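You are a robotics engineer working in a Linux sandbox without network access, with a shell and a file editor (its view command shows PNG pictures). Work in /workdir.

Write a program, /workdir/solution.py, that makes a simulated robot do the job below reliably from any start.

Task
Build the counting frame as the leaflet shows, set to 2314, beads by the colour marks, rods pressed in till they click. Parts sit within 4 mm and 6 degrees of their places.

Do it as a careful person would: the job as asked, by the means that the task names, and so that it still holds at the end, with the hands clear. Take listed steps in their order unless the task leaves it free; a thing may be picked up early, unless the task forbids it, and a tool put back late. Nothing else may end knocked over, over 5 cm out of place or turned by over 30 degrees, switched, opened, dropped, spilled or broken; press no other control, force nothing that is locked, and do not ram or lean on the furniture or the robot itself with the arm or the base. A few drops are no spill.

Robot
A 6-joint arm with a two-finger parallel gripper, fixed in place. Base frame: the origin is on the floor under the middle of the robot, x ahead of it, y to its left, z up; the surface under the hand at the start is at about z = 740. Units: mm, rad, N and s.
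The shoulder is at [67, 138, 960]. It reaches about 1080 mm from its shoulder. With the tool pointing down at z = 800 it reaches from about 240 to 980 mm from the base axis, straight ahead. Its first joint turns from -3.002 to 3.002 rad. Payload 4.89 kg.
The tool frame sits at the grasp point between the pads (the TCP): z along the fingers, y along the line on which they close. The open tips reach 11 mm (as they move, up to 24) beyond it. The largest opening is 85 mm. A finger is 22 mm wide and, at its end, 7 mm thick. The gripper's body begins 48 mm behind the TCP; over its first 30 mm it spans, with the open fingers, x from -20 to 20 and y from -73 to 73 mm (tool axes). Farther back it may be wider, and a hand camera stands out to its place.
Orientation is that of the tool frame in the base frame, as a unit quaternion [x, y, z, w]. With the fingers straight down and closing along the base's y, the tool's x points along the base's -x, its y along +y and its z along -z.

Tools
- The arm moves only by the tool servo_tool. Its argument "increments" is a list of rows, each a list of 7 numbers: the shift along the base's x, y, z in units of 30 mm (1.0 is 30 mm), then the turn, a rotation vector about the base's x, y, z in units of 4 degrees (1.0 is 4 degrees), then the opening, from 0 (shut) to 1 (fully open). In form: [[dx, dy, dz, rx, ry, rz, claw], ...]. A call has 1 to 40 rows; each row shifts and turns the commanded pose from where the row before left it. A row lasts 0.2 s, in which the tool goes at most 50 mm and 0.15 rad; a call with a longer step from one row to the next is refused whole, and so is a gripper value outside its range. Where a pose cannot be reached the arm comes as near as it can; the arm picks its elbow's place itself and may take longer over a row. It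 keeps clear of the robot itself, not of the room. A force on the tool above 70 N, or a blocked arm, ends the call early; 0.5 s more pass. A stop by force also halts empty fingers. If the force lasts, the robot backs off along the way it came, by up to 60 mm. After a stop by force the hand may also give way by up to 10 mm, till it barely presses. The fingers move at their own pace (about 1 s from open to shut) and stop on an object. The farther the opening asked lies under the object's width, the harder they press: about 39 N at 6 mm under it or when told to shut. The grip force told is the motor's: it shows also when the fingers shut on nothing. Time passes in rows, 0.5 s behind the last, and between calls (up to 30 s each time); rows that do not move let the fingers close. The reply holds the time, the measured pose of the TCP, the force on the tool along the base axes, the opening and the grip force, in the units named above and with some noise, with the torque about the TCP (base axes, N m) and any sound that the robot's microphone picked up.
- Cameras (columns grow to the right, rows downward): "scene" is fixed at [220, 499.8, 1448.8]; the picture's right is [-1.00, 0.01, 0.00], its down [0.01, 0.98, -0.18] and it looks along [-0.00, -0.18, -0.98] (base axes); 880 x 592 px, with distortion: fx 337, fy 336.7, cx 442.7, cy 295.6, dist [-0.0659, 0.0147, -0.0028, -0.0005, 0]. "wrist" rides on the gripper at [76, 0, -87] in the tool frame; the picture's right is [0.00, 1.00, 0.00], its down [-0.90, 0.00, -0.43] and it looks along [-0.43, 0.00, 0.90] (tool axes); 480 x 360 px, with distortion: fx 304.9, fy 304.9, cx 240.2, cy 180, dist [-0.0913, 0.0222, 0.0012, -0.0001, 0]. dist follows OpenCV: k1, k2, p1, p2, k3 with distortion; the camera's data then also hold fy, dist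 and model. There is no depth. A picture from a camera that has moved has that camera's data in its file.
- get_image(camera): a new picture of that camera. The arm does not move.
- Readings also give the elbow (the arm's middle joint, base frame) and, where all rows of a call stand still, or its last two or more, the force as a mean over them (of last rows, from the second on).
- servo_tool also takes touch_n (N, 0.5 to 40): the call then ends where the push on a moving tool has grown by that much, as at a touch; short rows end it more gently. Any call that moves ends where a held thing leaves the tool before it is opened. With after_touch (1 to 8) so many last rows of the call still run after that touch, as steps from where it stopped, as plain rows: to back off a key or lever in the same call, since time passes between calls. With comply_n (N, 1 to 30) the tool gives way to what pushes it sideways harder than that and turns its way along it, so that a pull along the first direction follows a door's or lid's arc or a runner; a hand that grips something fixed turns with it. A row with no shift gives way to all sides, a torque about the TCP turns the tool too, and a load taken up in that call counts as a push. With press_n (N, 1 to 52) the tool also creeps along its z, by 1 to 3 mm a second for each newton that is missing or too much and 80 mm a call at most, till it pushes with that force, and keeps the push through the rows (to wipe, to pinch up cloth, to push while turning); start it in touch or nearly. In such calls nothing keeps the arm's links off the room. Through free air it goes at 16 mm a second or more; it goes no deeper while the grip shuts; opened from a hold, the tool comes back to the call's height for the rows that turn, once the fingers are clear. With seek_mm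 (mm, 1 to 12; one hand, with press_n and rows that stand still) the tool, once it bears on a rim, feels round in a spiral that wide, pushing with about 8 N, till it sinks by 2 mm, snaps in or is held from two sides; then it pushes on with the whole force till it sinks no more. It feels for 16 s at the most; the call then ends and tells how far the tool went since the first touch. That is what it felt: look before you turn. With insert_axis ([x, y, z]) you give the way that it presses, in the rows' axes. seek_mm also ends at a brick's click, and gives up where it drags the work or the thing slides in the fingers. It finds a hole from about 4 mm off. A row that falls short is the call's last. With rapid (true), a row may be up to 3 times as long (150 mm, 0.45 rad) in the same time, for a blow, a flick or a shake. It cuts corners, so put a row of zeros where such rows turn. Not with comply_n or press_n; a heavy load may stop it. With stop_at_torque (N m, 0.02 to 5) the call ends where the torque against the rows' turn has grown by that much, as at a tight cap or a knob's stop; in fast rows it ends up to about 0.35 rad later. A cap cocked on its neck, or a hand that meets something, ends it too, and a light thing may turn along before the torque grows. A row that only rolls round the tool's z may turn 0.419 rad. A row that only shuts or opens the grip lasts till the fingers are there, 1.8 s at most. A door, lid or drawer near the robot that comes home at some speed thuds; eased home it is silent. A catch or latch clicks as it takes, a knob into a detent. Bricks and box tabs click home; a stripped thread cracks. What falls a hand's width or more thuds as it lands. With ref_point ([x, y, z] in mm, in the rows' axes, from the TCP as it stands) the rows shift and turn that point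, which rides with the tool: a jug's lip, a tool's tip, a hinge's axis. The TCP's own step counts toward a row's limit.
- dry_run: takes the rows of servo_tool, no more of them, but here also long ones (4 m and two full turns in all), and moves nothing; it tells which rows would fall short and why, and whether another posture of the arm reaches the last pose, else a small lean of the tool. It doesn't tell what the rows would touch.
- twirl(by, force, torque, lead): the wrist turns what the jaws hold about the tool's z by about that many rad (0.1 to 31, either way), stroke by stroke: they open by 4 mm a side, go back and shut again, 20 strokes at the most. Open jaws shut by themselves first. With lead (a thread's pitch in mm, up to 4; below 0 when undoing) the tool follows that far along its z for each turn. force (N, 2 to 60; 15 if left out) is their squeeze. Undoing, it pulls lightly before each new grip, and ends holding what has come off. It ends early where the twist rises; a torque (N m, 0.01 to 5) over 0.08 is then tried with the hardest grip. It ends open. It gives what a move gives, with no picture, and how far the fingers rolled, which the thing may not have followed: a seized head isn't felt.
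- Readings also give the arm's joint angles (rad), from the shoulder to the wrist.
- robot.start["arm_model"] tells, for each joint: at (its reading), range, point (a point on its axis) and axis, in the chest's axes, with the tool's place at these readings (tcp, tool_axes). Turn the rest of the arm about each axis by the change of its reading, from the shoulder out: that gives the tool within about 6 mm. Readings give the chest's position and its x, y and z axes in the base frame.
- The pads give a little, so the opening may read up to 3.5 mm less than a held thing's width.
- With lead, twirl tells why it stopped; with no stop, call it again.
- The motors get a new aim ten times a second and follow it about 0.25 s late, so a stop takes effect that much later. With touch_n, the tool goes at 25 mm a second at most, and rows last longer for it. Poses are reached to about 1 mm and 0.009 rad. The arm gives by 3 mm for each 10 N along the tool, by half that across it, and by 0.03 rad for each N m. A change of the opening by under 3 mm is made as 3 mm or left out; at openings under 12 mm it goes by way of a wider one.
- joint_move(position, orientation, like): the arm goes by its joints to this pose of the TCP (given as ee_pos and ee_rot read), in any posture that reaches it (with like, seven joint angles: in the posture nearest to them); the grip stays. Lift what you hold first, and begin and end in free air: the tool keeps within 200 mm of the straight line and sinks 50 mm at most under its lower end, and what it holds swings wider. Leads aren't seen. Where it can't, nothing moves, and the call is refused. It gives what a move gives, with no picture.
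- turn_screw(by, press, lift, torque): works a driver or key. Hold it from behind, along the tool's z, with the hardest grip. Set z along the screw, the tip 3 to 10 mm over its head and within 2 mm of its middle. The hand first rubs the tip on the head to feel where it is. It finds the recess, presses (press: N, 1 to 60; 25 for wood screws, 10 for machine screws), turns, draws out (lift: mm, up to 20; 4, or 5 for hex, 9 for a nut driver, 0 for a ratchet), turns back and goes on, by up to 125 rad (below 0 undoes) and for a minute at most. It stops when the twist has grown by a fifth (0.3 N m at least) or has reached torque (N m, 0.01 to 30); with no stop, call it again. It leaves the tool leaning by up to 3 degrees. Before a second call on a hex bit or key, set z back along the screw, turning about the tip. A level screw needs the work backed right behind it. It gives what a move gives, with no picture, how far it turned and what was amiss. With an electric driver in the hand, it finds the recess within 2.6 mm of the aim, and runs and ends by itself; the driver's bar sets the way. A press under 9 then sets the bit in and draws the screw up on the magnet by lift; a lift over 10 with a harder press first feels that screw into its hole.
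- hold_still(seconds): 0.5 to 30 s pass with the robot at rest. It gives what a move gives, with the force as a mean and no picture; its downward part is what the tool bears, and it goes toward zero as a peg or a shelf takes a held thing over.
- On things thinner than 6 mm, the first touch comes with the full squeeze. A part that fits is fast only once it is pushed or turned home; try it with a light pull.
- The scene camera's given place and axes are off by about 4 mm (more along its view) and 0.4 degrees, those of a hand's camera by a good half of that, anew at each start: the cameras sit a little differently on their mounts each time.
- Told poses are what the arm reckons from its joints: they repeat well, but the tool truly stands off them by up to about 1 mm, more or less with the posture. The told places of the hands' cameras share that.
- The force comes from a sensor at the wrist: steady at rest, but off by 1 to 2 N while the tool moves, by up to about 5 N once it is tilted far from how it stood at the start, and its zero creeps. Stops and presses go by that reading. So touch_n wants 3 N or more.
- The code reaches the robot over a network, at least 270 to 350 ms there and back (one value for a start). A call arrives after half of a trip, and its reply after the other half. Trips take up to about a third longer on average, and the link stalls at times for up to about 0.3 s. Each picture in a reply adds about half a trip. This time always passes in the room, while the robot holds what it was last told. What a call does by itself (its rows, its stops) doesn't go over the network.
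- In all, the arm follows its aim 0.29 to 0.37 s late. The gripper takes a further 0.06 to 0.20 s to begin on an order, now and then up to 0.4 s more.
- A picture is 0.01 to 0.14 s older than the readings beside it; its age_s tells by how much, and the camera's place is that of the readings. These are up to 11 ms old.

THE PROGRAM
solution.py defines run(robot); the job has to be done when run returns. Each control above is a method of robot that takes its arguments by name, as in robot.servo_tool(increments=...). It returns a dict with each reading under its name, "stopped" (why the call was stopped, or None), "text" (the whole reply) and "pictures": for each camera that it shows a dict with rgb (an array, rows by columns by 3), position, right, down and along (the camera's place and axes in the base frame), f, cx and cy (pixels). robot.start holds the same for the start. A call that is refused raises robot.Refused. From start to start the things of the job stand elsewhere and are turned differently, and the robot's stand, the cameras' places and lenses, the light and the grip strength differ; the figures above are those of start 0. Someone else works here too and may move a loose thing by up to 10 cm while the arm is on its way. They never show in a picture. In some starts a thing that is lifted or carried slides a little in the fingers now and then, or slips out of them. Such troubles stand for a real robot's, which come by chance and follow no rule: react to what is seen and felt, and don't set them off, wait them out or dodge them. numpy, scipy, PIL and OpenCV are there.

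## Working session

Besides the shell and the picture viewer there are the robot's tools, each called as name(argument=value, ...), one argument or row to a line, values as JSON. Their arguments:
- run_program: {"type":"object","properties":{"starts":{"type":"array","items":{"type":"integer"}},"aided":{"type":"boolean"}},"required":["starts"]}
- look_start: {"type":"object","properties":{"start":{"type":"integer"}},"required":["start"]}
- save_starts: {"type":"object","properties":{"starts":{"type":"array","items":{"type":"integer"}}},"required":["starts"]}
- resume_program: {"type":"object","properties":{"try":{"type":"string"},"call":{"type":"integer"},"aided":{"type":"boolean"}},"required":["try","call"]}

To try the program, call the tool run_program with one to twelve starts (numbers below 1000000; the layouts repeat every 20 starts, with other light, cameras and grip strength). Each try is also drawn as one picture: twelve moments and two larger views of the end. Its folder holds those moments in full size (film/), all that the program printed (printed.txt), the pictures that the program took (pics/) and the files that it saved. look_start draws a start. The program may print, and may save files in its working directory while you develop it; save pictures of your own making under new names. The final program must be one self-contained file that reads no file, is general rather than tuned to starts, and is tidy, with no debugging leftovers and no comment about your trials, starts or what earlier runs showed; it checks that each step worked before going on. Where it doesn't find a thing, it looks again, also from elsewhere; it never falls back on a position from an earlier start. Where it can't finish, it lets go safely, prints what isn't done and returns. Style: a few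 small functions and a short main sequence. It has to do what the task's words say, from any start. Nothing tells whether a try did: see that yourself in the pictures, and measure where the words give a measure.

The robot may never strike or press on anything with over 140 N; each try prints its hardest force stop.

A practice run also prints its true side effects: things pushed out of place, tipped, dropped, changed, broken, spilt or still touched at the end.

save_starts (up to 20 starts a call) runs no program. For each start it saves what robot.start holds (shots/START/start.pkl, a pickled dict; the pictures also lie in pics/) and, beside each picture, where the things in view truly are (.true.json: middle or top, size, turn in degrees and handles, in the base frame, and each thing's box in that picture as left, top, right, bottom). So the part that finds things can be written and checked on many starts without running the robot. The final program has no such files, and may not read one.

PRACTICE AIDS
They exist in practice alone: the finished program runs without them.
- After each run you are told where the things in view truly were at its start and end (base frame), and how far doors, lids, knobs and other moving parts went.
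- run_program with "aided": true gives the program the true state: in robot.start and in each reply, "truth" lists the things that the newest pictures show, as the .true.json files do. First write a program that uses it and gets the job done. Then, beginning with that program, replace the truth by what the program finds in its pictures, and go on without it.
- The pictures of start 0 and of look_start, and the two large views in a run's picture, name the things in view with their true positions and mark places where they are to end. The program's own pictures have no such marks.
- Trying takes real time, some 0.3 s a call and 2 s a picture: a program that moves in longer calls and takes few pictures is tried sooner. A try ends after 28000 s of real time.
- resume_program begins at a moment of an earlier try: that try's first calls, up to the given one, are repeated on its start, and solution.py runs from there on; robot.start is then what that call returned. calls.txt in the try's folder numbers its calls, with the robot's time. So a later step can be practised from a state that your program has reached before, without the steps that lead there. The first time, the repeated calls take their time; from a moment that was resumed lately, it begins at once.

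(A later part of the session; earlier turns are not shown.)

run_program(
  starts=[120,122,124,125,127,128,136,139],
  aided=true,
)

```text
start 120: the program ran to its end; ended at 1109 s after 571 calls; force stops 0; side effects: none; picture: runs/029_start120/film.png
truly, at the start (base frame, mm): counting bead middle [629.0, 424.0, 757.0], turned -45.0 degrees; counting bead middle [133.0, 628.0, 757.0], turned -36.0 degrees; counting bead middle [702.0, 224.0, 749.0], turned 92.0 degrees; counting bead middle [212.0, 665.0, 757.0], turned -45.0 degrees; counting bead middle [484.0, 286.0, 757.0], turned -45.0 degrees; counting bead middle [776.0, 301.0, 749.0], turned 80.0 degrees; counting bead middle [260.0, 603.0, 757.0], turned -45.0 degrees; counting bead middle [593.0, 225.0, 757.0], turned -153.0 degrees; counting bead middle [211.0, 543.0, 757.0], turned -45.0 degrees; counting bead middle [559.0, 354.0, 757.0], turned -45.0 degrees; top bar middle [353.0, 424.0, 757.0], turned -42.0 degrees; wooden rod middle [274.0, 721.0, 821.0], turned -135.0 degrees; wooden rod middle [311.0, 758.0, 821.0], turned -135.0 degrees; wooden rod middle [311.0, 685.0, 821.0], turned -135.0 degrees; wooden rod middle [348.0, 721.0, 821.0], turned -135.0 degrees; counting frame base middle [449.0, 520.0, 764.0], turned -45.0 degrees
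truly, at the end (base frame, mm): counting bead middle [384.0, 586.0, 807.0], turned 160.0 degrees; counting bead middle [384.0, 586.0, 789.0], turned -120.0 degrees; counting bead middle [428.0, 542.0, 825.0], turned 0.0 degrees; counting bead middle [428.0, 541.0, 807.0], turned -135.0 degrees; counting bead middle [427.0, 542.0, 789.0], turned -135.0 degrees; counting bead middle [471.0, 498.0, 789.0], turned 176.0 degrees; counting bead middle [515.0, 454.0, 825.0], turned 45.0 degrees; counting bead middle [515.0, 454.0, 807.0], turned -63.0 degrees; counting bead middle [515.0, 454.0, 789.0], turned 45.0 degrees; counting bead middle [514.0, 454.0, 843.0], turned 25.0 degrees; top bar middle [449.0, 520.0, 888.0], turned 135.0 degrees; wooden rod middle [427.0, 542.0, 825.0], turned -135.0 degrees; wooden rod middle [515.0, 454.0, 825.0], turned -135.0 degrees; wooden rod middle [383.0, 586.0, 825.0], turned -135.0 degrees; wooden rod middle [471.0, 498.0, 825.0], turned -13.0 degrees; counting frame base middle [449.0, 520.0, 764.0], turned -45.0 degrees
truly, parts that move: room door lever turns from 0 (shut) to 40 (open) degrees: -0 at the start, -0 to -0 on the way, -0 at the end
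calls 571 t 1108.7 events DROP rod@77 thud@99 DROP rod@99 rescueLyingRod@100:part slipped out of the  set_rodgreen@121:rod is not in its hole DROP bead@207 add_beadred2@211:bead is not on its rod DROP bead@222 add_beadred2@226:bead is not on its rod DROP bead@238 add_beadred2@242:bead is not on its rod DROP bar@441 set_bar@461:bar is not down on the r set_bar@487:bar is not down on the r set_bar@536:bar is not down on the r

start 122: the program ran to its end; ended at 1343 s after 650 calls; force stops 0; side effects: none; picture: runs/029_start122/film.png
truly, at the start (base frame, mm): counting bead middle [771.0, 495.0, 757.0], turned -45.0 degrees; counting bead middle [290.0, 679.0, 757.0], turned -45.0 degrees; counting bead middle [822.0, 299.0, 749.0], turned -36.0 degrees; counting bead middle [341.0, 745.0, 757.0], turned -131.0 degrees; counting bead middle [626.0, 357.0, 757.0], turned -45.0 degrees; counting bead middle [916.0, 353.0, 749.0], turned 40.0 degrees; counting bead middle [402.0, 673.0, 757.0], turned -45.0 degrees; counting bead middle [755.0, 235.0, 749.0], turned 111.0 degrees; counting bead middle [352.0, 614.0, 757.0], turned -45.0 degrees; counting bead middle [700.0, 424.0, 757.0], turned -45.0 degrees; top bar middle [495.0, 495.0, 757.0], turned -42.0 degrees; wooden rod middle [416.0, 792.0, 821.0], turned -135.0 degrees; wooden rod middle [453.0, 829.0, 821.0], turned -135.0 degrees; wooden rod middle [453.0, 755.0, 821.0], turned -135.0 degrees; wooden rod middle [489.0, 792.0, 821.0], turned -135.0 degrees
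truly, at the end (base frame, mm): counting bead middle [525.0, 657.0, 807.0], turned -136.0 degrees; counting bead middle [525.0, 657.0, 789.0], turned 44.0 degrees; counting bead middle [569.0, 613.0, 825.0], turned -122.0 degrees; counting bead middle [569.0, 613.0, 807.0], turned 24.0 degrees; counting bead middle [569.0, 613.0, 789.0], turned -133.0 degrees; counting bead middle [613.0, 570.0, 789.0], turned 137.0 degrees; counting bead middle [657.0, 525.0, 807.0], turned 46.0 degrees; counting bead middle [657.0, 526.0, 825.0], turned -156.0 degrees; counting bead middle [657.0, 525.0, 789.0], turned 45.0 degrees; counting bead middle [657.0, 526.0, 843.0], turned 46.0 degrees; top bar middle [591.0, 591.0, 888.0], turned -45.0 degrees; wooden rod middle [568.0, 613.0, 825.0], turned -135.0 degrees; wooden rod middle [656.0, 525.0, 825.0], turned 124.0 degrees; wooden rod middle [524.0, 656.0, 825.0], turned -135.0 degrees; wooden rod middle [612.0, 569.0, 825.0], turned -135.0 degrees; counting frame base middle [590.0, 591.0, 764.0], turned -45.0 degrees
truly, parts that move: room door lever turns from 0 (shut) to 40 (open) degrees: -0 at the start, -0 to -0 on the way, -0 at the end
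calls 650 t 1342.9 events thud@105 DROP rod@105 thud@128 SLIP@128 rescueLyingRod@128:part slipped out of the  set_rodblue@157:rod is not in its hole thud@168 DROP rod@168 set_rodblue@199:rod is not in its hole thud@247 DROP bead@247 add_beadred1@251:bead is not on its rod DROP bead@265 add_beadred1@269:bead is not on its rod DROP bead@347 add_beadyellow2@350:bead is not on its rod DROP bar@504 set_bar@524:bar is not down on the r set_bar@550:bar is not down on the r rescueBar@588:part lay too close to an set_bar@612:bar is not down on the r

start 124: the program ran to its end; ended at 872 s after 459 calls; force stops 0; side effects: none; picture: runs/029_start124/film.png
truly, at the start (base frame, mm): counting bead middle [735.0, 389.0, 757.0], turned -45.0 degrees; counting bead middle [255.0, 573.0, 757.0], turned -45.0 degrees; counting bead middle [763.0, 254.0, 757.0], turned -49.0 degrees; counting bead middle [318.0, 629.0, 757.0], turned -45.0 degrees; counting bead middle [590.0, 251.0, 757.0], turned -45.0 degrees; counting bead middle [898.0, 306.0, 749.0], turned -37.0 degrees; counting bead middle [366.0, 567.0, 757.0], turned -45.0 degrees; counting bead middle [691.0, 139.0, 749.0], turned 171.0 degrees; counting bead middle [317.0, 508.0, 757.0], turned -45.0 degrees; counting bead middle [665.0, 318.0, 757.0], turned -45.0 degrees; top bar middle [460.0, 389.0, 757.0], turned -42.0 degrees; wooden rod middle [380.0, 686.0, 821.0], turned -135.0 degrees; wooden rod middle [417.0, 723.0, 821.0], turned -135.0 degrees; wooden rod middle [417.0, 649.0, 821.0], turned -135.0 degrees; wooden rod middle [454.0, 686.0, 821.0], turned -135.0 degrees; craft board middle [527.0, 456.0, 744.0], turned -45.0 degrees
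truly, at the end (base frame, mm): counting bead middle [489.0, 551.0, 807.0], turned -135.0 degrees; counting bead middle [490.0, 550.0, 789.0], turned -135.0 degrees; counting bead middle [533.0, 506.0, 825.0], turned 132.0 degrees; counting bead middle [533.0, 506.0, 807.0], turned 137.0 degrees; counting bead middle [533.0, 506.0, 789.0], turned -135.0 degrees; counting bead middle [577.0, 462.0, 789.0], turned 61.0 degrees; counting bead middle [620.0, 419.0, 807.0], turned 59.0 degrees; counting bead middle [620.0, 418.0, 825.0], turned -50.0 degrees; counting bead middle [621.0, 419.0, 789.0], turned 45.0 degrees; counting bead middle [621.0, 419.0, 843.0], turned 45.0 degrees; top bar middle [555.0, 484.0, 888.0], turned -45.0 degrees; wooden rod middle [621.0, 419.0, 825.0], turned 111.0 degrees; wooden rod middle [489.0, 551.0, 825.0], turned -135.0 degrees; wooden rod middle [577.0, 463.0, 825.0], turned -135.0 degrees; counting frame base middle [555.0, 485.0, 764.0], turned -45.0 degrees; craft board middle [527.0, 456.0, 744.0], turned -45.0 degrees
calls 459 t 871.6 events thud@105 DROP rod@105 set_rodblue@132:rod is not in its hole thud@232 DROP bead@232 add_beadyellow2@235:bead is not on its rod DROP bead@267 add_beadyellow3@271:bead is not on its rod DROP bead@345 add_beadblue2@349:bead is not on its rod add_beadblue3@381:bead is not on its rod

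start 125: the program ran to its end; ended at 1528 s after 754 calls; force stops 0; side effects: none; picture: runs/029_start125/film.png
truly, at the start (base frame, mm): counting bead middle [806.0, 389.0, 757.0], turned -45.0 degrees; counting bead middle [304.0, 580.0, 757.0], turned -159.0 degrees; counting bead middle [827.0, 281.0, 757.0], turned 133.0 degrees; counting bead middle [389.0, 629.0, 757.0], turned -45.0 degrees; counting bead middle [661.0, 251.0, 757.0], turned -45.0 degrees; counting bead middle [932.0, 269.0, 749.0], turned -156.0 degrees; counting bead middle [437.0, 567.0, 757.0], turned -45.0 degrees; counting bead middle [728.0, 165.0, 757.0], turned -99.0 degrees; counting bead middle [387.0, 508.0, 757.0], turned -45.0 degrees; counting bead middle [735.0, 318.0, 757.0], turned -45.0 degrees; top bar middle [530.0, 389.0, 757.0], turned -42.0 degrees; wooden rod middle [451.0, 686.0, 821.0], turned -135.0 degrees; wooden rod middle [488.0, 723.0, 821.0], turned -135.0 degrees; wooden rod middle [488.0, 649.0, 821.0], turned -135.0 degrees; wooden rod middle [525.0, 686.0, 821.0], turned -135.0 degrees; craft board middle [598.0, 456.0, 744.0], turned -45.0 degrees
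truly, at the end (base frame, mm): counting bead middle [561.0, 550.0, 807.0], turned 66.0 degrees; counting bead middle [560.0, 549.0, 789.0], turned 107.0 degrees; counting bead middle [603.0, 506.0, 825.0], turned 29.0 degrees; counting bead middle [604.0, 506.0, 807.0], turned -151.0 degrees; counting bead middle [603.0, 506.0, 789.0], turned -42.0 degrees; counting bead middle [648.0, 463.0, 789.0], turned -68.0 degrees; counting bead middle [692.0, 418.0, 807.0], turned 44.0 degrees; counting bead middle [691.0, 419.0, 825.0], turned -9.0 degrees; counting bead middle [692.0, 419.0, 789.0], turned 45.0 degrees; counting bead middle [692.0, 418.0, 843.0], turned 63.0 degrees; top bar middle [626.0, 484.0, 888.0], turned -45.0 degrees; wooden rod middle [692.0, 419.0, 825.0], turned 123.0 degrees; wooden rod middle [648.0, 462.0, 825.0], turned -135.0 degrees; wooden rod middle [560.0, 550.0, 825.0], turned -166.0 degrees; wooden rod middle [604.0, 506.0, 825.0], turned -135.0 degrees; counting frame base middle [626.0, 484.0, 764.0], turned -45.0 degrees
calls 754 t 1527.7 events DROP rod@31 set_rodred@58:rod is not in its hole rescueLyingRod@97:part lay too close to an set_rodred@121:rod is not in its hole set_rodyellow@195:rod is not in its hole DROP rod@205 set_rodyellow@235:rod is not in its hole thud@335 SLIP@335 rescueLyingRod@335:part slipped out of the  set_rodblue@356:rod is not in its hole thud@425 SLIP@427 add_beadred2@429:bead is not on its rod thud@441 DROP bead@441 add_beadred2@444:bead is not on its rod thud@478 DROP bead@478 add_beadyellow1@482:bead is not on its rod SLIP@640 add_beadblue4@643:bead is not on its rod DROP bar@675 set_bar@696:bar is not down on the r SLIP@704 set_bar@723:bar is not down on the r

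start 127: the program ran to its end; ended at 751 s after 395 calls; force stops 0; side effects: none; picture: runs/029_start127/film.png
truly, at the start (base frame, mm): counting bead middle [771.0, 354.0, 757.0], turned -45.0 degrees; counting bead middle [288.0, 567.0, 757.0], turned -68.0 degrees; counting bead middle [802.0, 139.0, 749.0], turned -86.0 degrees; counting bead middle [354.0, 594.0, 757.0], turned -45.0 degrees; counting bead middle [626.0, 216.0, 757.0], turned -45.0 degrees; counting bead middle [849.0, 287.0, 757.0], turned -123.0 degrees; counting bead middle [402.0, 532.0, 757.0], turned -45.0 degrees; counting bead middle [753.0, 63.0, 749.0], turned -95.0 degrees; counting bead middle [352.0, 472.0, 757.0], turned -45.0 degrees; counting bead middle [700.0, 283.0, 757.0], turned -45.0 degrees; top bar middle [495.0, 354.0, 757.0], turned -42.0 degrees; wooden rod middle [416.0, 651.0, 821.0], turned -135.0 degrees; wooden rod middle [453.0, 687.0, 821.0], turned -135.0 degrees; wooden rod middle [453.0, 614.0, 821.0], turned -135.0 degrees; wooden rod middle [489.0, 651.0, 821.0], turned -135.0 degrees; rod holder middle [453.0, 651.0, 763.0], turned -45.0 degrees
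truly, at the end (base frame, mm): counting bead middle [525.0, 515.0, 807.0], turned -136.0 degrees; counting bead middle [524.0, 515.0, 789.0], turned -176.0 degrees; counting bead middle [569.0, 470.0, 825.0], turned -178.0 degrees; counting bead middle [570.0, 470.0, 807.0], turned -135.0 degrees; counting bead middle [570.0, 470.0, 789.0], turned -135.0 degrees; counting bead middle [612.0, 427.0, 789.0], turned -23.0 degrees; counting bead middle [656.0, 383.0, 807.0], turned 94.0 degrees; counting bead middle [656.0, 383.0, 843.0], turned -9.0 degrees; counting bead middle [656.0, 383.0, 789.0], turned 44.0 degrees; counting bead middle [657.0, 384.0, 825.0], turned 25.0 degrees; top bar middle [591.0, 449.0, 888.0], turned -45.0 degrees; wooden rod middle [569.0, 471.0, 825.0], turned -134.0 degrees; wooden rod middle [656.0, 383.0, 825.0], turned -135.0 degrees; wooden rod middle [525.0, 515.0, 825.0], turned -134.0 degrees; wooden rod middle [613.0, 427.0, 825.0], turned -135.0 degrees; counting frame base middle [591.0, 449.0, 764.0], turned -45.0 degrees
truly, parts that move: room door lever turns from 0 (shut) to 40 (open) degrees: -0 at the start, -0 to -0 on the way, -0 at the end
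calls 395 t 750.8 events DROP bead@236 add_beadgreen1@240:bead is not on its rod DROP bead@295 add_beadblue2@299:bead is not on its rod

start 128: the program ran to its end; ended at 793 s after 420 calls; force stops 0; side effects: none; picture: runs/029_start128/film.png
truly, at the start (base frame, mm): counting bead middle [771.0, 424.0, 757.0], turned -45.0 degrees; counting bead middle [277.0, 631.0, 757.0], turned 95.0 degrees; counting bead middle [874.0, 234.0, 749.0], turned 141.0 degrees; counting bead middle [354.0, 665.0, 757.0], turned -45.0 degrees; counting bead middle [626.0, 286.0, 757.0], turned -45.0 degrees; counting bead middle [832.0, 377.0, 757.0], turned -45.0 degrees; counting bead middle [402.0, 602.0, 757.0], turned -45.0 degrees; counting bead middle [745.0, 232.0, 757.0], turned 80.0 degrees; counting bead middle [352.0, 543.0, 757.0], turned -45.0 degrees; counting bead middle [700.0, 354.0, 757.0], turned -45.0 degrees; top bar middle [495.0, 424.0, 757.0], turned -42.0 degrees; wooden rod middle [416.0, 721.0, 821.0], turned -135.0 degrees; wooden rod middle [453.0, 758.0, 821.0], turned -135.0 degrees; wooden rod middle [453.0, 684.0, 821.0], turned -135.0 degrees; wooden rod middle [489.0, 721.0, 821.0], turned -135.0 degrees
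truly, at the end (base frame, mm): counting bead middle [525.0, 585.0, 807.0], turned -135.0 degrees; counting bead middle [525.0, 586.0, 789.0], turned -6.0 degrees; counting bead middle [569.0, 541.0, 825.0], turned 55.0 degrees; counting bead middle [569.0, 542.0, 807.0], turned 138.0 degrees; counting bead middle [569.0, 542.0, 789.0], turned -135.0 degrees; counting bead middle [612.0, 498.0, 789.0], turned 45.0 degrees; counting bead middle [657.0, 454.0, 807.0], turned 43.0 degrees; counting bead middle [656.0, 454.0, 825.0], turned -98.0 degrees; counting bead middle [656.0, 454.0, 789.0], turned 44.0 degrees; counting bead middle [656.0, 454.0, 843.0], turned 27.0 degrees; top bar middle [591.0, 520.0, 888.0], turned -45.0 degrees; wooden rod middle [569.0, 542.0, 825.0], turned -135.0 degrees; wooden rod middle [656.0, 454.0, 825.0], turned -135.0 degrees; wooden rod middle [525.0, 586.0, 825.0], turned -135.0 degrees; wooden rod middle [612.0, 498.0, 825.0], turned -135.0 degrees; counting frame base middle [591.0, 520.0, 764.0], turned -45.0 degrees
truly, parts that move: room door lever turns from 0 (shut) to 40 (open) degrees: -0 at the start, -0 to -0 on the way, -0 at the end
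calls 420 t 792.8 events thud@194 DROP bead@194 add_beadyellow2@198:bead is not on its rod DROP bead@314 add_beadblue3@318:bead is not on its rod SLIP@367 set_bar@386:bar is not down on the r

start 136: the program ran to its end; ended at 475 s after 244 calls; force stops 0; side effects: none; picture: runs/029_start136/film.png
truly, at the start (base frame, mm): counting bead middle [665.0, 389.0, 757.0], turned -45.0 degrees; counting bead middle [184.0, 573.0, 757.0], turned -45.0 degrees; counting bead middle [749.0, 219.0, 749.0], turned 101.0 degrees; counting bead middle [247.0, 629.0, 757.0], turned -45.0 degrees; counting bead middle [520.0, 251.0, 757.0], turned -45.0 degrees; counting bead middle [828.0, 329.0, 749.0], turned -122.0 degrees; counting bead middle [296.0, 567.0, 757.0], turned -45.0 degrees; counting bead middle [649.0, 113.0, 749.0], turned 46.0 degrees; counting bead middle [246.0, 508.0, 757.0], turned -45.0 degrees; counting bead middle [594.0, 318.0, 757.0], turned -45.0 degrees; top bar middle [389.0, 389.0, 757.0], turned -42.0 degrees; wooden rod middle [310.0, 686.0, 821.0], turned -135.0 degrees; wooden rod middle [346.0, 723.0, 821.0], turned -135.0 degrees; wooden rod middle [346.0, 649.0, 821.0], turned -135.0 degrees; wooden rod middle [383.0, 686.0, 821.0], turned -135.0 degrees; craft board middle [456.0, 456.0, 744.0], turned -45.0 degrees
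truly, at the end (base frame, mm): counting bead middle [665.0, 389.0, 757.0], turned -45.0 degrees; counting bead middle [184.0, 573.0, 757.0], turned -45.0 degrees; counting bead middle [749.0, 219.0, 749.0], turned 101.0 degrees; counting bead middle [247.0, 629.0, 757.0], turned -45.0 degrees; counting bead middle [520.0, 251.0, 757.0], turned -45.0 degrees; counting bead middle [828.0, 329.0, 749.0], turned -122.0 degrees; counting bead middle [296.0, 567.0, 757.0], turned -45.0 degrees; counting bead middle [649.0, 113.0, 749.0], turned 46.0 degrees; counting bead middle [246.0, 508.0, 757.0], turned -45.0 degrees; counting bead middle [594.0, 318.0, 757.0], turned -45.0 degrees; top bar middle [389.0, 389.0, 757.0], turned -42.0 degrees; wooden rod middle [463.0, 506.0, 825.0], turned -135.0 degrees; wooden rod middle [208.0, 712.0, 745.0], turned -51.0 degrees; wooden rod middle [419.0, 550.0, 825.0], turned -135.0 degrees; wooden rod middle [506.0, 462.0, 825.0], turned -135.0 degrees; counting frame base middle [485.0, 484.0, 764.0], turned -45.0 degrees
Stopped: the fingers missed the part. Not done: the blue rod, red bead 1, red bead 2, yellow bead 1, yellow bead 2, yellow bead 3, green bead 1, blue bead 1, blue bead 2, blue bead 3, blue bead 4, the top bar.
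calls 244 t 474.6 events DROP rod@105 rescueLyingRod@125:fingers missed the part rescueLyingRod@138:fingers missed the part rescueLyingRod@151:fingers missed the part rescueLyingRod@164:fingers missed the part rescueLyingRod@177:fingers missed the part rescueLyingRod@190:fingers missed the part rescueLyingRod@203:fingers missed the part rescueLyingRod@216:fingers missed the part rescueLyingRod@229:fingers missed the part rescueLyingRod@242:fingers missed the part set_rodblue@242:fingers missed the part

start 139: the program ran to its end; ended at 998 s after 505 calls; force stops 0; side effects: none; picture: runs/029_start139/film.png
truly, at the start (base frame, mm): counting bead middle [771.0, 283.0, 757.0], turned -45.0 degrees; counting bead middle [254.0, 470.0, 757.0], turned 63.0 degrees; counting bead middle [799.0, 58.0, 749.0], turned 156.0 degrees; counting bead middle [348.0, 544.0, 757.0], turned -124.0 degrees; counting bead middle [626.0, 145.0, 757.0], turned -45.0 degrees; counting bead middle [903.0, 221.0, 752.0], turned -14.0 degrees; counting bead middle [402.0, 461.0, 757.0], turned -45.0 degrees; counting bead middle [696.0, 103.0, 757.0], turned -45.0 degrees; counting bead middle [352.0, 402.0, 757.0], turned -45.0 degrees; counting bead middle [700.0, 212.0, 757.0], turned -45.0 degrees; top bar middle [495.0, 283.0, 757.0], turned -42.0 degrees; wooden rod middle [416.0, 580.0, 821.0], turned -135.0 degrees; wooden rod middle [452.0, 617.0, 821.0], turned -135.0 degrees; wooden rod middle [452.0, 543.0, 821.0], turned -135.0 degrees; wooden rod middle [489.0, 580.0, 821.0], turned -135.0 degrees; craft board middle [562.0, 350.0, 744.0], turned -45.0 degrees
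truly, at the end (base frame, mm): counting bead middle [526.0, 444.0, 807.0], turned -136.0 degrees; counting bead middle [525.0, 444.0, 789.0], turned -114.0 degrees; counting bead middle [569.0, 400.0, 825.0], turned 63.0 degrees; counting bead middle [568.0, 401.0, 807.0], turned 135.0 degrees; counting bead middle [569.0, 400.0, 789.0], turned 123.0 degrees; counting bead middle [612.0, 356.0, 789.0], turned 168.0 degrees; counting bead middle [656.0, 312.0, 807.0], turned 44.0 degrees; counting bead middle [657.0, 313.0, 825.0], turned 41.0 degrees; counting bead middle [656.0, 313.0, 789.0], turned 55.0 degrees; counting bead middle [656.0, 313.0, 843.0], turned 45.0 degrees; top bar middle [591.0, 379.0, 888.0], turned -45.0 degrees; wooden rod middle [525.0, 444.0, 825.0], turned -135.0 degrees; wooden rod middle [612.0, 356.0, 825.0], turned -114.0 degrees; wooden rod middle [656.0, 313.0, 825.0], turned -136.0 degrees; wooden rod middle [569.0, 400.0, 825.0], turned -135.0 degrees; counting frame base middle [590.0, 378.0, 764.0], turned -45.0 degrees
calls 505 t 997.6 events DROP rod@30 set_rodred@56:rod is not in its hole DROP rod@118 set_rodgreen@146:rod is not in its hole DROP bead@212 add_beadred1@216:bead is not on its rod DROP bead@267 add_beadyellow1@271:bead is not on its rod add_beadyellow2@301:bead is not on its rod DROP bead@350 add_beadgreen1@354:bead is not on its rod add_beadgreen1@371:bead sat crooked in the
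```

```bash
cd /workdir && ls && ls runs | tail -20 && wc -l src/* && cat dev/build.sh
```

```text
__pycache__
dev
pics
runs
shots
solution.py
src
start0
018_start114
018_start115
019_start101
020_start101
021_start113
022_start113
023_start113
024_start113
025_start113
026_start110
027_start110
028_start110
029_start120
029_start122
029_start124
029_start125
029_start127
029_start128
029_start136
029_start139
  149 src/a_head.py
  189 src/b_view.py
  146 src/c_hand.py
   95 src/d_find.py
  158 src/e_kinds.py
  322 src/f_work.py
  153 src/g_job.py
 1212 total
#!/bin/sh
cd /workdir; cat src/*.py > solution.py
if [ "$1" != final ]; then cat dev/dbg.py >> solution.py; for f in "$@"; do cat dev/$f.py >> solution.py; done; fi
python3 -m py_compile solution.py && wc -l solution.py
```

```bash
cd /workdir && cat src/a_head* src/b_view* src/c_hand*
```

```text
"""Build the counting frame: four rods, the beads for 2314, then the top bar.

Every part is measured by fitting its outline to the wrist camera's picture: where it lies, and
again in the fingers before it is fitted. Poses are 4 x 4 matrices; units are mm, degrees and N.
The frame's axes start in the middle of the base's top: x along the holes, y away from the marks.
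"""
import copy
import itertools
import re
from collections import defaultdict
from contextlib import suppress

import cv2
import numpy as np
from scipy.spatial.transform import Rotation

COUNTS = {"red": 2, "yellow": 3, "green": 1, "blue": 4}     # thousands, hundreds, tens, ones
HOLES = {"red": -93.0, "yellow": -31.0, "green": 31.0, "blue": 93.0}
MARK_Y = -34.0
ROD_LENGTH, BEAD_HEIGHT, BAR_HEIGHT = 130.0, 18.0, 18.0
BOARD_HEIGHT, BASE_HEIGHT, HOLDER_HEIGHT = 8.0, 32.0, 30.0
HOLE_DEPTH, SLOT_DEPTH, BAR_HOLE_DEPTH = 20.0, 22.0, 11.0   # in the base, the holder and the bar
ROD_TOP = ROD_LENGTH - HOLE_DEPTH
BAR_TOP = ROD_TOP - BAR_HOLE_DEPTH + BAR_HEIGHT
TABLE_Z = 740.0
BOARD_Z = TABLE_Z + BOARD_HEIGHT
BASE_Z = BOARD_Z + BASE_HEIGHT

SHOULDER_AXIS, CAMERA_IN_TOOL = (60.0, 0.0, 960.0), (75.7, 0.0, -86.7)
FULL_OPENING = 85.0
APPROACH = 50.0                 # the last, straight stretch of the way to a part
MOST_SKEW = 15                  # of a bead in the fingers that are to thread it
ATTEMPTS = 10
PLAN_STEP = 2.0                 # the grid of a picture that is laid flat
UP = np.array([0.0, 0.0, 1.0])

# Places around the frame from which parts are looked for: first the near ones, then all over.
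SURVEYS = (((-250, -110), (0, -110), (250, -110)),
           ((360, -30), (130, 0), (-130, 0), (-360, -60), (-250, -200), (0, -200), (250, -200)))

# Shades of each material as log(red / green), log(green / blue) under white light.
SHADES = {
    "grey": [(0.0, 0.0)],
    "wood": [(0.16, 0.29), (0.19, 0.36), (0.21, 0.46)],
    "brown": [(0.27, 0.26), (0.33, 0.35)],
    "red": [(0.92, 0.05), (0.45, 0.02)],
    "yellow": [(0.20, 1.10), (0.17, 0.74)],
    "green": [(-0.65, 0.17), (-0.33, 0.08)],
    "blue": [(-0.38, -0.62), (-0.20, -0.33)],
}


class Retry(Exception):
    """An attempt failed, and another may succeed."""


class Lost(Retry):
    """A part has left the fingers, or cannot be found or got at."""


class GiveUp(Exception):
    """A step could not be done."""


def persevere(step, *arguments):
    for _ in range(ATTEMPTS):
        try:
            return step(*arguments)
        except Retry as trouble:
            reason = trouble
    raise GiveUp(reason)


# ---------------------------------------------------------------- poses and shapes

def unit(vector):
    return vector / np.maximum(np.linalg.norm(vector, axis=-1, keepdims=True), 1e-9)


def pose(position=(0, 0, 0), turn=(0, 0, 0)):
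    """A pose from a position and a rotation vector."""
    result = np.eye(4)
    result[:3, :3] = Rotation.from_rotvec(turn, degrees=True).as_matrix()
    result[:3, 3] = position
    return result


def turn_of(at):
    return Rotation.from_matrix(at[:3, :3]).as_rotvec(degrees=True)


def placed(at, position):
    """The same orientation at another position."""
    result = at.copy()
    result[:3, 3] = position
    return result


def inverse(at):
    return np.linalg.inv(at)


def distance(a, b):
    return np.linalg.norm(a[:3, 3] - b[:3, 3])


def raised(at, height):
    return pose(UP * height) @ at


def transform(at, points):
    return np.asarray(points, float) @ at[:3, :3].T + at[:3, 3]


def heading(vector):
    return np.degrees(np.arctan2(vector[1], vector[0]))


def angle(a, b):
    return np.degrees(np.arccos(np.clip(unit(a) @ unit(b), -1, 1)))


def wrapped(degrees):
    return (degrees + 180) % 360 - 180


def box(x, y, z):
    return np.array(list(itertools.product(x, y, z)), float)


def compass(count):
    turns = np.linspace(0, 2 * np.pi, count, endpoint=False)
    return np.stack([np.cos(turns), np.sin(turns), np.zeros(count)], 1)


def rings(*radius_and_height):
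    return np.vstack([compass(48) * radius + UP * z for radius, z in radius_and_height])


# A shape is a list of convex point sets, each with the name of what shows inside its outline.
MARKS = [(box((x - 25, x + 25), (MARK_Y - 9, MARK_Y + 9), (0,)), c) for c, x in HOLES.items()]
BASE = MARKS + [(rings((5.3, 0)) + (x, 0, 0), "hole") for x in HOLES.values()]
BASE_BLOCK = box((-137, 137), (-49, 49), (-BASE_HEIGHT, 0))
HOLDER = [(box((-45, 45), (-45, 45), (-HOLDER_HEIGHT, 0)), "brown")]
HOLDER_TOP = [(box((-45, 45), (-45, 45), (0,)), "brown")]
ROD = [(rings((3.8, -65), (5, -63.8), (5, 63.8), (3.8, 65)), "wood")]
ROD_HEAD = [(rings((5, -35), (5, 63.8), (3.8, 65)), "wood")]
ROD_TIP = [(rings((5, -25), (5, -1.2), (3.8, 0)), "wood")]
TOP_BAR = [(box((-112, 112), (-12, 12), (-9, 9)), "wood")]


# ---------------------------------------------------------------- pictures

def white_of(rgb):
    """The colour of the brightest nearly neutral things in a picture."""
    pixels = cv2.blur(rgb, (5, 5)).reshape(-1, 3)[::7] + 1.0
    neutral = pixels[(pixels.max(1) < 1.35 * pixels.min(1)) & (pixels.max(1) < 250)]
    pixels = neutral if len(neutral) > 100 else pixels
    return np.median(pixels[pixels.sum(1) >= np.percentile(pixels.sum(1), 75)], axis=0)


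def sample(image, pixels):
    flat = np.clip(pixels, -9, 9999).astype(np.float32).reshape(pixels.shape[0], -1, 2)
    values = cv2.remap(image, flat, None, cv2.INTER_LINEAR, borderMode=cv2.BORDER_CONSTANT)
    return values.reshape(pixels.shape[:-1] + image.shape[2:])


class View:
    """A picture, its camera, and how much each pixel looks like each material.

    The table is searched within extent of middle. cast is the camera's tint; mount and drift
    correct its told pose."""

    def __init__(self, picture, middle, extent, cast=None, mount=np.eye(4), drift=0.0):
        axes = np.array([picture["right"], picture["down"], picture["along"]]).T
        self.middle, self.extent, self.grids = middle, extent, {}
        self.told = pose(picture["position"] - drift, turn_of(axes))
        self.camera = self.told @ mount
        self.focal = np.array([picture["f"], picture.get("fy", picture["f"])])
        self.centre = np.array([picture["cx"], picture["cy"]])
        self.dist = np.array(picture.get("dist", np.zeros(5)), float)
        white = white_of(picture["rgb"])
        self.cast = white / white[1] if cast is None else cast
        rgb = (picture["rgb"] / (self.cast * white[1])).astype(np.float32)
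        self.rgb = cv2.GaussianBlur(rgb, (0, 0), 0.7)
        log = np.log(cv2.GaussianBlur(rgb, (0, 0), 1.0) + 0.015)
        a, b = log[..., 0] - log[..., 1], log[..., 1] - log[..., 2]
        far = {name: np.min([np.hypot(a - p, b - q) for p, q in shades], axis=0)
               for name, shades in SHADES.items()}
        weight = {name: np.exp(-d / 0.04) for name, d in far.items()}
        total = sum(weight.values()) + 1e-30
        self.like = {name: w / total for name, w in weight.items()}
        self.like["thing"] = np.clip(1 - 2 * self.like["grey"], 0, 1)
        self.like["hole"] = -1.5 * log.mean(2)
        self.like["bore"] = -1.2 * np.log(np.ptp(self.rgb, axis=2) + 0.03)
        self.clear = np.zeros(a.shape, np.float32)
        self.clear[3:-3, 3:-3] = 1

    def plane(self, points):
        local = (points - self.camera[:3, 3]) @ self.camera[:3, :3]
        return np.clip(local[..., :2] / np.maximum(local[..., 2:], 1.0), -3, 3)

    def project(self, points):
        x, y = np.moveaxis(self.plane(points), -1, 0)
        k1, k2, p1, p2, k3 = self.dist
        r = np.minimum(x * x + y * y, 3.0)
        gain = 1 + r * (k1 + r * (k2 + r * k3))
        return np.stack([x * gain + 2 * p1 * x * y + p2 * (r + 2 * x * x),
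                         y * gain + 2 * p2 * x * y + p1 * (r + 2 * y * y)], -1) * self.focal + self.centre

    def without(self, *solids):
        """The same view, less what these convex point sets cover."""
        other = copy.copy(self)
        other.clear = self.clear.copy()
        for points in solids:
            cv2.fillConvexPoly(other.clear, cv2.convexHull(self.project(points).astype(np.int32)), 0)
        return other

    def shows(self, name, points):
        """How much the picture looks like a material at those of these points that are in sight."""
        pixels = self.project(points)
        clear = sample(self.clear, pixels)
        return (sample(self.like[name], pixels) * clear).sum() / max(clear.sum(), 0.5)

    def plan(self, name, z):
        """Where a material shows, laid flat at height z: a grid of points and a mask on it."""
        if z not in self.grids:
            ticks = np.arange(-self.extent, self.extent, PLAN_STEP)
            x, y = np.meshgrid(ticks + self.middle[0], ticks + self.middle[1])
            points = np.stack([x, y, np.full_like(x, z)], -1)
            self.grids[z] = points, self.project(points)
        points, pixels = self.grids[z]
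        return points, (sample(self.like[name] * self.clear, pixels) > 0.5).astype(np.uint8)

    def edges(self, name, pixels, normals, reach):
        """Along each normal: how far out the material ends, and whether such an edge shows."""
        steps = np.arange(-reach - 2.5, reach + 2.6, 0.5)
        line = pixels[:, None] + steps[:, None] * normals[:, None]
        side = normals[:, None, ::-1] * (1, -1)
        rgb, like = (sum(sample(image, line + s * side) for s in (-1, 0, 1)) / 3
                     for image in (self.rgb, self.like[name]))
        change = rgb[:, 2:] - rgb[:, :-2]
        slope = np.linalg.norm(change - 0.6 * change.mean(2, keepdims=True), axis=2)
        drop = np.clip(like[:, :-10] - like[:, 10:], 0, 1)
        score = slope[:, 4:-4] * drop * np.exp(-0.5 * (steps[5:-5] / reach) ** 2)
        rows, best = np.arange(len(pixels)), score.argmax(1)
        window = best[:, None] + 4 + np.arange(-3, 4)
        peak = slope[rows[:, None], window]
        peak = np.maximum(peak - 0.6 * peak.max(1, keepdims=True), 0) + 1e-9
        offset = (steps[1:-1][window] * peak).sum(1) / peak.sum(1)
        return offset, drop[rows, best] > 0.3


def match(view, shape, at, reach):
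    """Pair points of a shape's outline with edges in the picture.

    Gives the points (shape's axes), the edges' pixels, their normals, and which were found."""
    parts = []
    for points, name in shape:
        world = transform(at, points)
        ring = cv2.convexHull(view.plane(world).astype(np.float32), returnPoints=False).ravel()
        ring = np.append(ring, ring[0])
        run = np.append(0, np.cumsum(np.linalg.norm(np.diff(view.plane(world[ring]), axis=0), axis=1)))
        marks = np.linspace(0, run[-1], int(np.clip(run[-1] * view.focal[0] / 2, 16, 400)), endpoint=False)
        own, ahead = (np.stack([np.interp(marks + d, run, c) for c in points[ring].T], 1)
                      for d in (run[-1] * 1e-3, run[-1] * 1.1e-3))
        pixels = view.project(transform(at, own))
        normals = unit(view.project(transform(at, ahead)) - pixels)[:, ::-1] * (1, -1)
        offset, found = view.edges(name, pixels, normals, reach)
        seen = sample(view.clear, pixels) > 0.9
        parts.append([p[seen] for p in (own, pixels + offset[:, None] * normals, normals, found)])
    return [np.concatenate(p) for p in zip(*parts)]


def misses(view, at, points, pixels, normals):
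    return ((view.project(transform(at, points)) - pixels) * normals).sum(1)


def solve(residuals, start, spread, scale):
    """Robust least squares, with each unknown expected within its spread of zero."""
    x, prior = np.array(start, float), 1 / np.square(np.maximum(spread, 1e-4))
    for _ in range(4):
        r = residuals(x)
        slopes = np.array([(residuals(x + 1e-3 * e) - r) / 1e-3 for e in np.eye(len(x))])
        weighted = slopes / (1 + (r / scale) ** 2) ** 2
        x -= np.linalg.solve(weighted @ slopes.T + np.diag(prior), weighted @ r + prior * x)
    return x


def fit(view, shape, guess, spread, reach=8.0):
    """Move a shape onto its edges. Gives its pose and the share of its outline that agrees.

    spread: how far it may lie from the guess, along and about the guess's own axes."""
    x = np.zeros(6)
    for r in (reach, reach, max(reach / 2, 3), 3, 2, 2):
        *pairs, found = match(view, shape, guess @ pose(x[:3], x[3:]), r)
        if found.sum() < 10:
            return guess, 0.0
        pairs = [p[found] for p in pairs]
        x = solve(lambda d: misses(view, guess @ pose(d[:3], d[3:]), *pairs), x, spread, r * 0.7)
    at = guess @ pose(x[:3], x[3:])
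    return at, (np.abs(misses(view, at, *pairs)) < 1.2).sum() / len(found)


def best_fit(view, shape, guesses, spread, enough, reach=8.0):
    """Try guesses until one fits well enough; gives the best pose and its share."""
    best = None, -1.0
    for guess in guesses:
        at, share = fit(view, shape, guess, spread, reach)
        if share > best[1] + 0.04:
            best = at, share
        if best[1] > enough:
            break
    return best


def fit_mount(views, frame):
    """Find how the wrist camera truly sits, and where the base is, from views of the base."""
    matches = []
    for view in views:
        at, share = fit(view, BASE, frame, (5, 5, 5, 1, 1, 1), 10)
        *pairs, found = match(view, BASE, at, 2)
        if share > 0.5:
            matches.append((view, [p[found] for p in pairs]))
    if len(matches) < 3:
        raise Retry("the base shows in too few views")

    def residuals(x):
        for view, _ in matches:
            view.camera = view.told @ pose(x[:3], x[3:6])
        return np.concatenate([misses(v, frame @ pose(x[6:9], x[9:]), *pairs) for v, pairs in matches])

    x = np.zeros(12)
    for scale in (20, 5, 2):
        x = solve(residuals, x, (0.5, 0.5, 0.5, 0.1, 0.1, 0.1, 20, 20, 20, 0, 0, 5), scale)
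    if np.median(np.abs(residuals(x))) > 0.45:
        raise Retry("the views of the base disagree")
    return pose(x[:3], x[3:6]), frame @ pose(x[6:9], x[9:])


# ---------------------------------------------------------------- the arm

def hand(point=(0, 0, 0), yaw=0.0, pitch=0.0):
    """The tool at a point, fingers down, facing yaw, with its tip leaning that way by pitch."""
    return pose(point, UP * yaw) @ pose(turn=(0, 180 - pitch, 0))


def yaw_of(tool):
    return heading(tool[:3, 1]) - 90


def backed(at, length):
    return at @ pose((0, 0, -length))


def tip_depth(opening):
    """How far the fingertips reach beyond the TCP."""
    return np.interp(opening, (10, 24, 37, 50, 60, 85), (24.5, 24.1, 23, 21.1, 19, 11))


def fingers(opening):
    """The pads and their links as convex point sets in the tool's axes."""
    half, tip = opening / 2, tip_depth(opening)
    pad = np.vstack([box((-11.5, 11.5), (half, half + 8), (tip + 0.5,)),
                     box((-11.5, 11.5), (half, half + 16), (tip - 38,))])
    link = np.vstack([box((-9, 9), (half, half + 20), (tip - 36,)), box((-17, 17), (13, 70), (-60,))])
    return [part * (1, side, 1) for part in (pad, link) for side in (-1, 1)]


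def reachable(at):
    """Whether upper arm and forearm reach this pose of the tool with some bend left."""
    wrist = backed(at, 242)[:3, 3] - SHOULDER_AXIS
    out = np.sqrt(max(wrist[:2] @ wrist[:2] - 134 ** 2, 1))
    bearing = np.arctan2(wrist[1], wrist[0]) - np.arctan2(134, out)
    lean = np.arctan2(at[:2, 2] @ (np.cos(bearing), np.sin(bearing)), -at[2, 2])
    return np.hypot(out - 100 * np.cos(lean), wrist[2] - 100 * np.sin(lean)) < 800


def within_reach(at):
    """The same place, with the tool leaning outward as far as the arm needs."""
    side = unit(np.cross(at[:3, 3], UP))
    leaning = (placed(pose(turn=side * lean) @ at, at[:3, 3]) for lean in range(0, 46, 2))
    return next(filter(reachable, leaning), at)


def poses_between(start, goal, step):
    """Poses along a straight line, turning by way of the middle of the wrist's range."""
    neutral = hand(yaw=heading(goal[:3, 3]))
    a, b = (np.append(at[:3, 3], turn_of(at @ inverse(neutral))) for at in (start, goal))
    count = int(max(distance(start, goal) / step, np.linalg.norm(b[3:] - a[3:]) / 6.9)) + 1
    return [pose(x[:3], x[3:]) @ neutral for x in np.linspace(a, b, count + 1)]


class Arm:
    """The arm with its gripper and wrist camera."""

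    def __init__(self, robot):
        self.robot, self.opening, self.clicked = robot, FULL_OPENING, False
        self.kind, self.held = None, None       # the held part, and its pose in the tool's axes
        self.cast, self.mount, self.drift = None, np.eye(4), np.zeros(3)
        self.note(robot.start)

    @property
    def load(self):
        """The fingertips and the held part, as points in the tool's axes."""
        tips = box((-11, 11), (0,), (tip_depth(self.width),))
        return tips if self.held is None else np.vstack([tips, transform(self.held, self.kind.hull)])

    def note(self, reply):
        turn = Rotation.from_quat(reply["ee_rot"]).as_rotvec(degrees=True)
        self.tool, self.width = pose(reply["ee_pos"], turn), reply["width"]
        self.clicked |= bool(re.search("heard.*(snap|click)", reply["text"]))

    def send(self, rows, **options):
        """Run rows; tells whether they were stopped."""
        increments = [[*map(float, row), self.opening / FULL_OPENING] for row in rows]
        reply = self.robot.servo_tool(increments=increments, **options)
        self.note(reply)
        if self.held is not None and (self.width < 4 or "left the tool" in reply["text"]):
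            self.held = None
            raise Lost("the part slipped out of the fingers")
        return bool(reply["stopped"])

    def follow(self, goal, step, **options):
        poses = poses_between(self.tool, goal, step)
        rows = [[*(b - a)[:3, 3] / 30, *turn_of(b @ inverse(a)) / 4] for a, b in zip(poses, poses[1:])]
        return any(self.send(rows[first:first + 40], **options) for first in range(0, len(rows), 40))

    def move(self, goal, step=35.0):
        if self.follow(goal, step):
            raise Retry("the hand was stopped on its way")

    def feel(self, goal, step=4.0, force=4.0):
        """Go slowly until something is touched; gives the length of the way that is left."""
        self.follow(goal, step, touch_n=force)
        return distance(self.tool, goal)

    def settle(self, goal):
        """Come down to a pose in short moves, each correcting what the last one left."""
        for height in (8, 4, 2, 0):
            self.move(raised(goal, height), 20)
            errors = transform(self.tool, self.load) - transform(goal, self.load)
            if height < 8 and np.linalg.norm(errors[:, :2], axis=1).max() < 0.5:
                break

    def travel(self, goal):
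        """Go up, over the rods, and down."""
        hang = max(at[2, 3] - transform(at, self.load)[:, 2].min() for at in (self.tool, goal))
        height = BASE_Z + ROD_TOP + 30 + hang
        for at in (self.tool, goal):
            if at[2, 3] < height - 3:
                self.move(within_reach(raised(at, height - at[2, 3])))
        self.move(within_reach(goal))

    def press(self, force):
        self.send(np.zeros((6, 6)), press_n=force, insert_axis=[0, 0, -1])

    def grip(self, opening):
        self.held, self.opening = None, opening
        self.send(np.zeros((2, 6)))

    def take(self, kind, held):
        """Shut the fingers on a part and lift it."""
        self.grip(0)
        if not 0.35 * kind.width < self.width < kind.width + 4:
            self.release(kind)
            raise Retry("the fingers missed the part")
        self.kind, self.held = kind, held
        self.move(within_reach(raised(self.tool, 35)), 15)

    def release(self, kind):
        self.grip(kind.opening)
        self.move(backed(self.tool, APPROACH))

    def look(self, extent=420):
        picture = self.robot.get_image(camera="wrist")["pictures"]["wrist"]
        view = View(picture, self.tool[:3, 3], extent, self.cast, self.mount, self.drift)
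        return view.without(*(transform(self.tool, part) for part in fingers(self.width)))

    def look_from(self, at, extent=420):
        if self.held is None:
            self.opening = FULL_OPENING
        self.travel(at)
        return self.look(extent)
```

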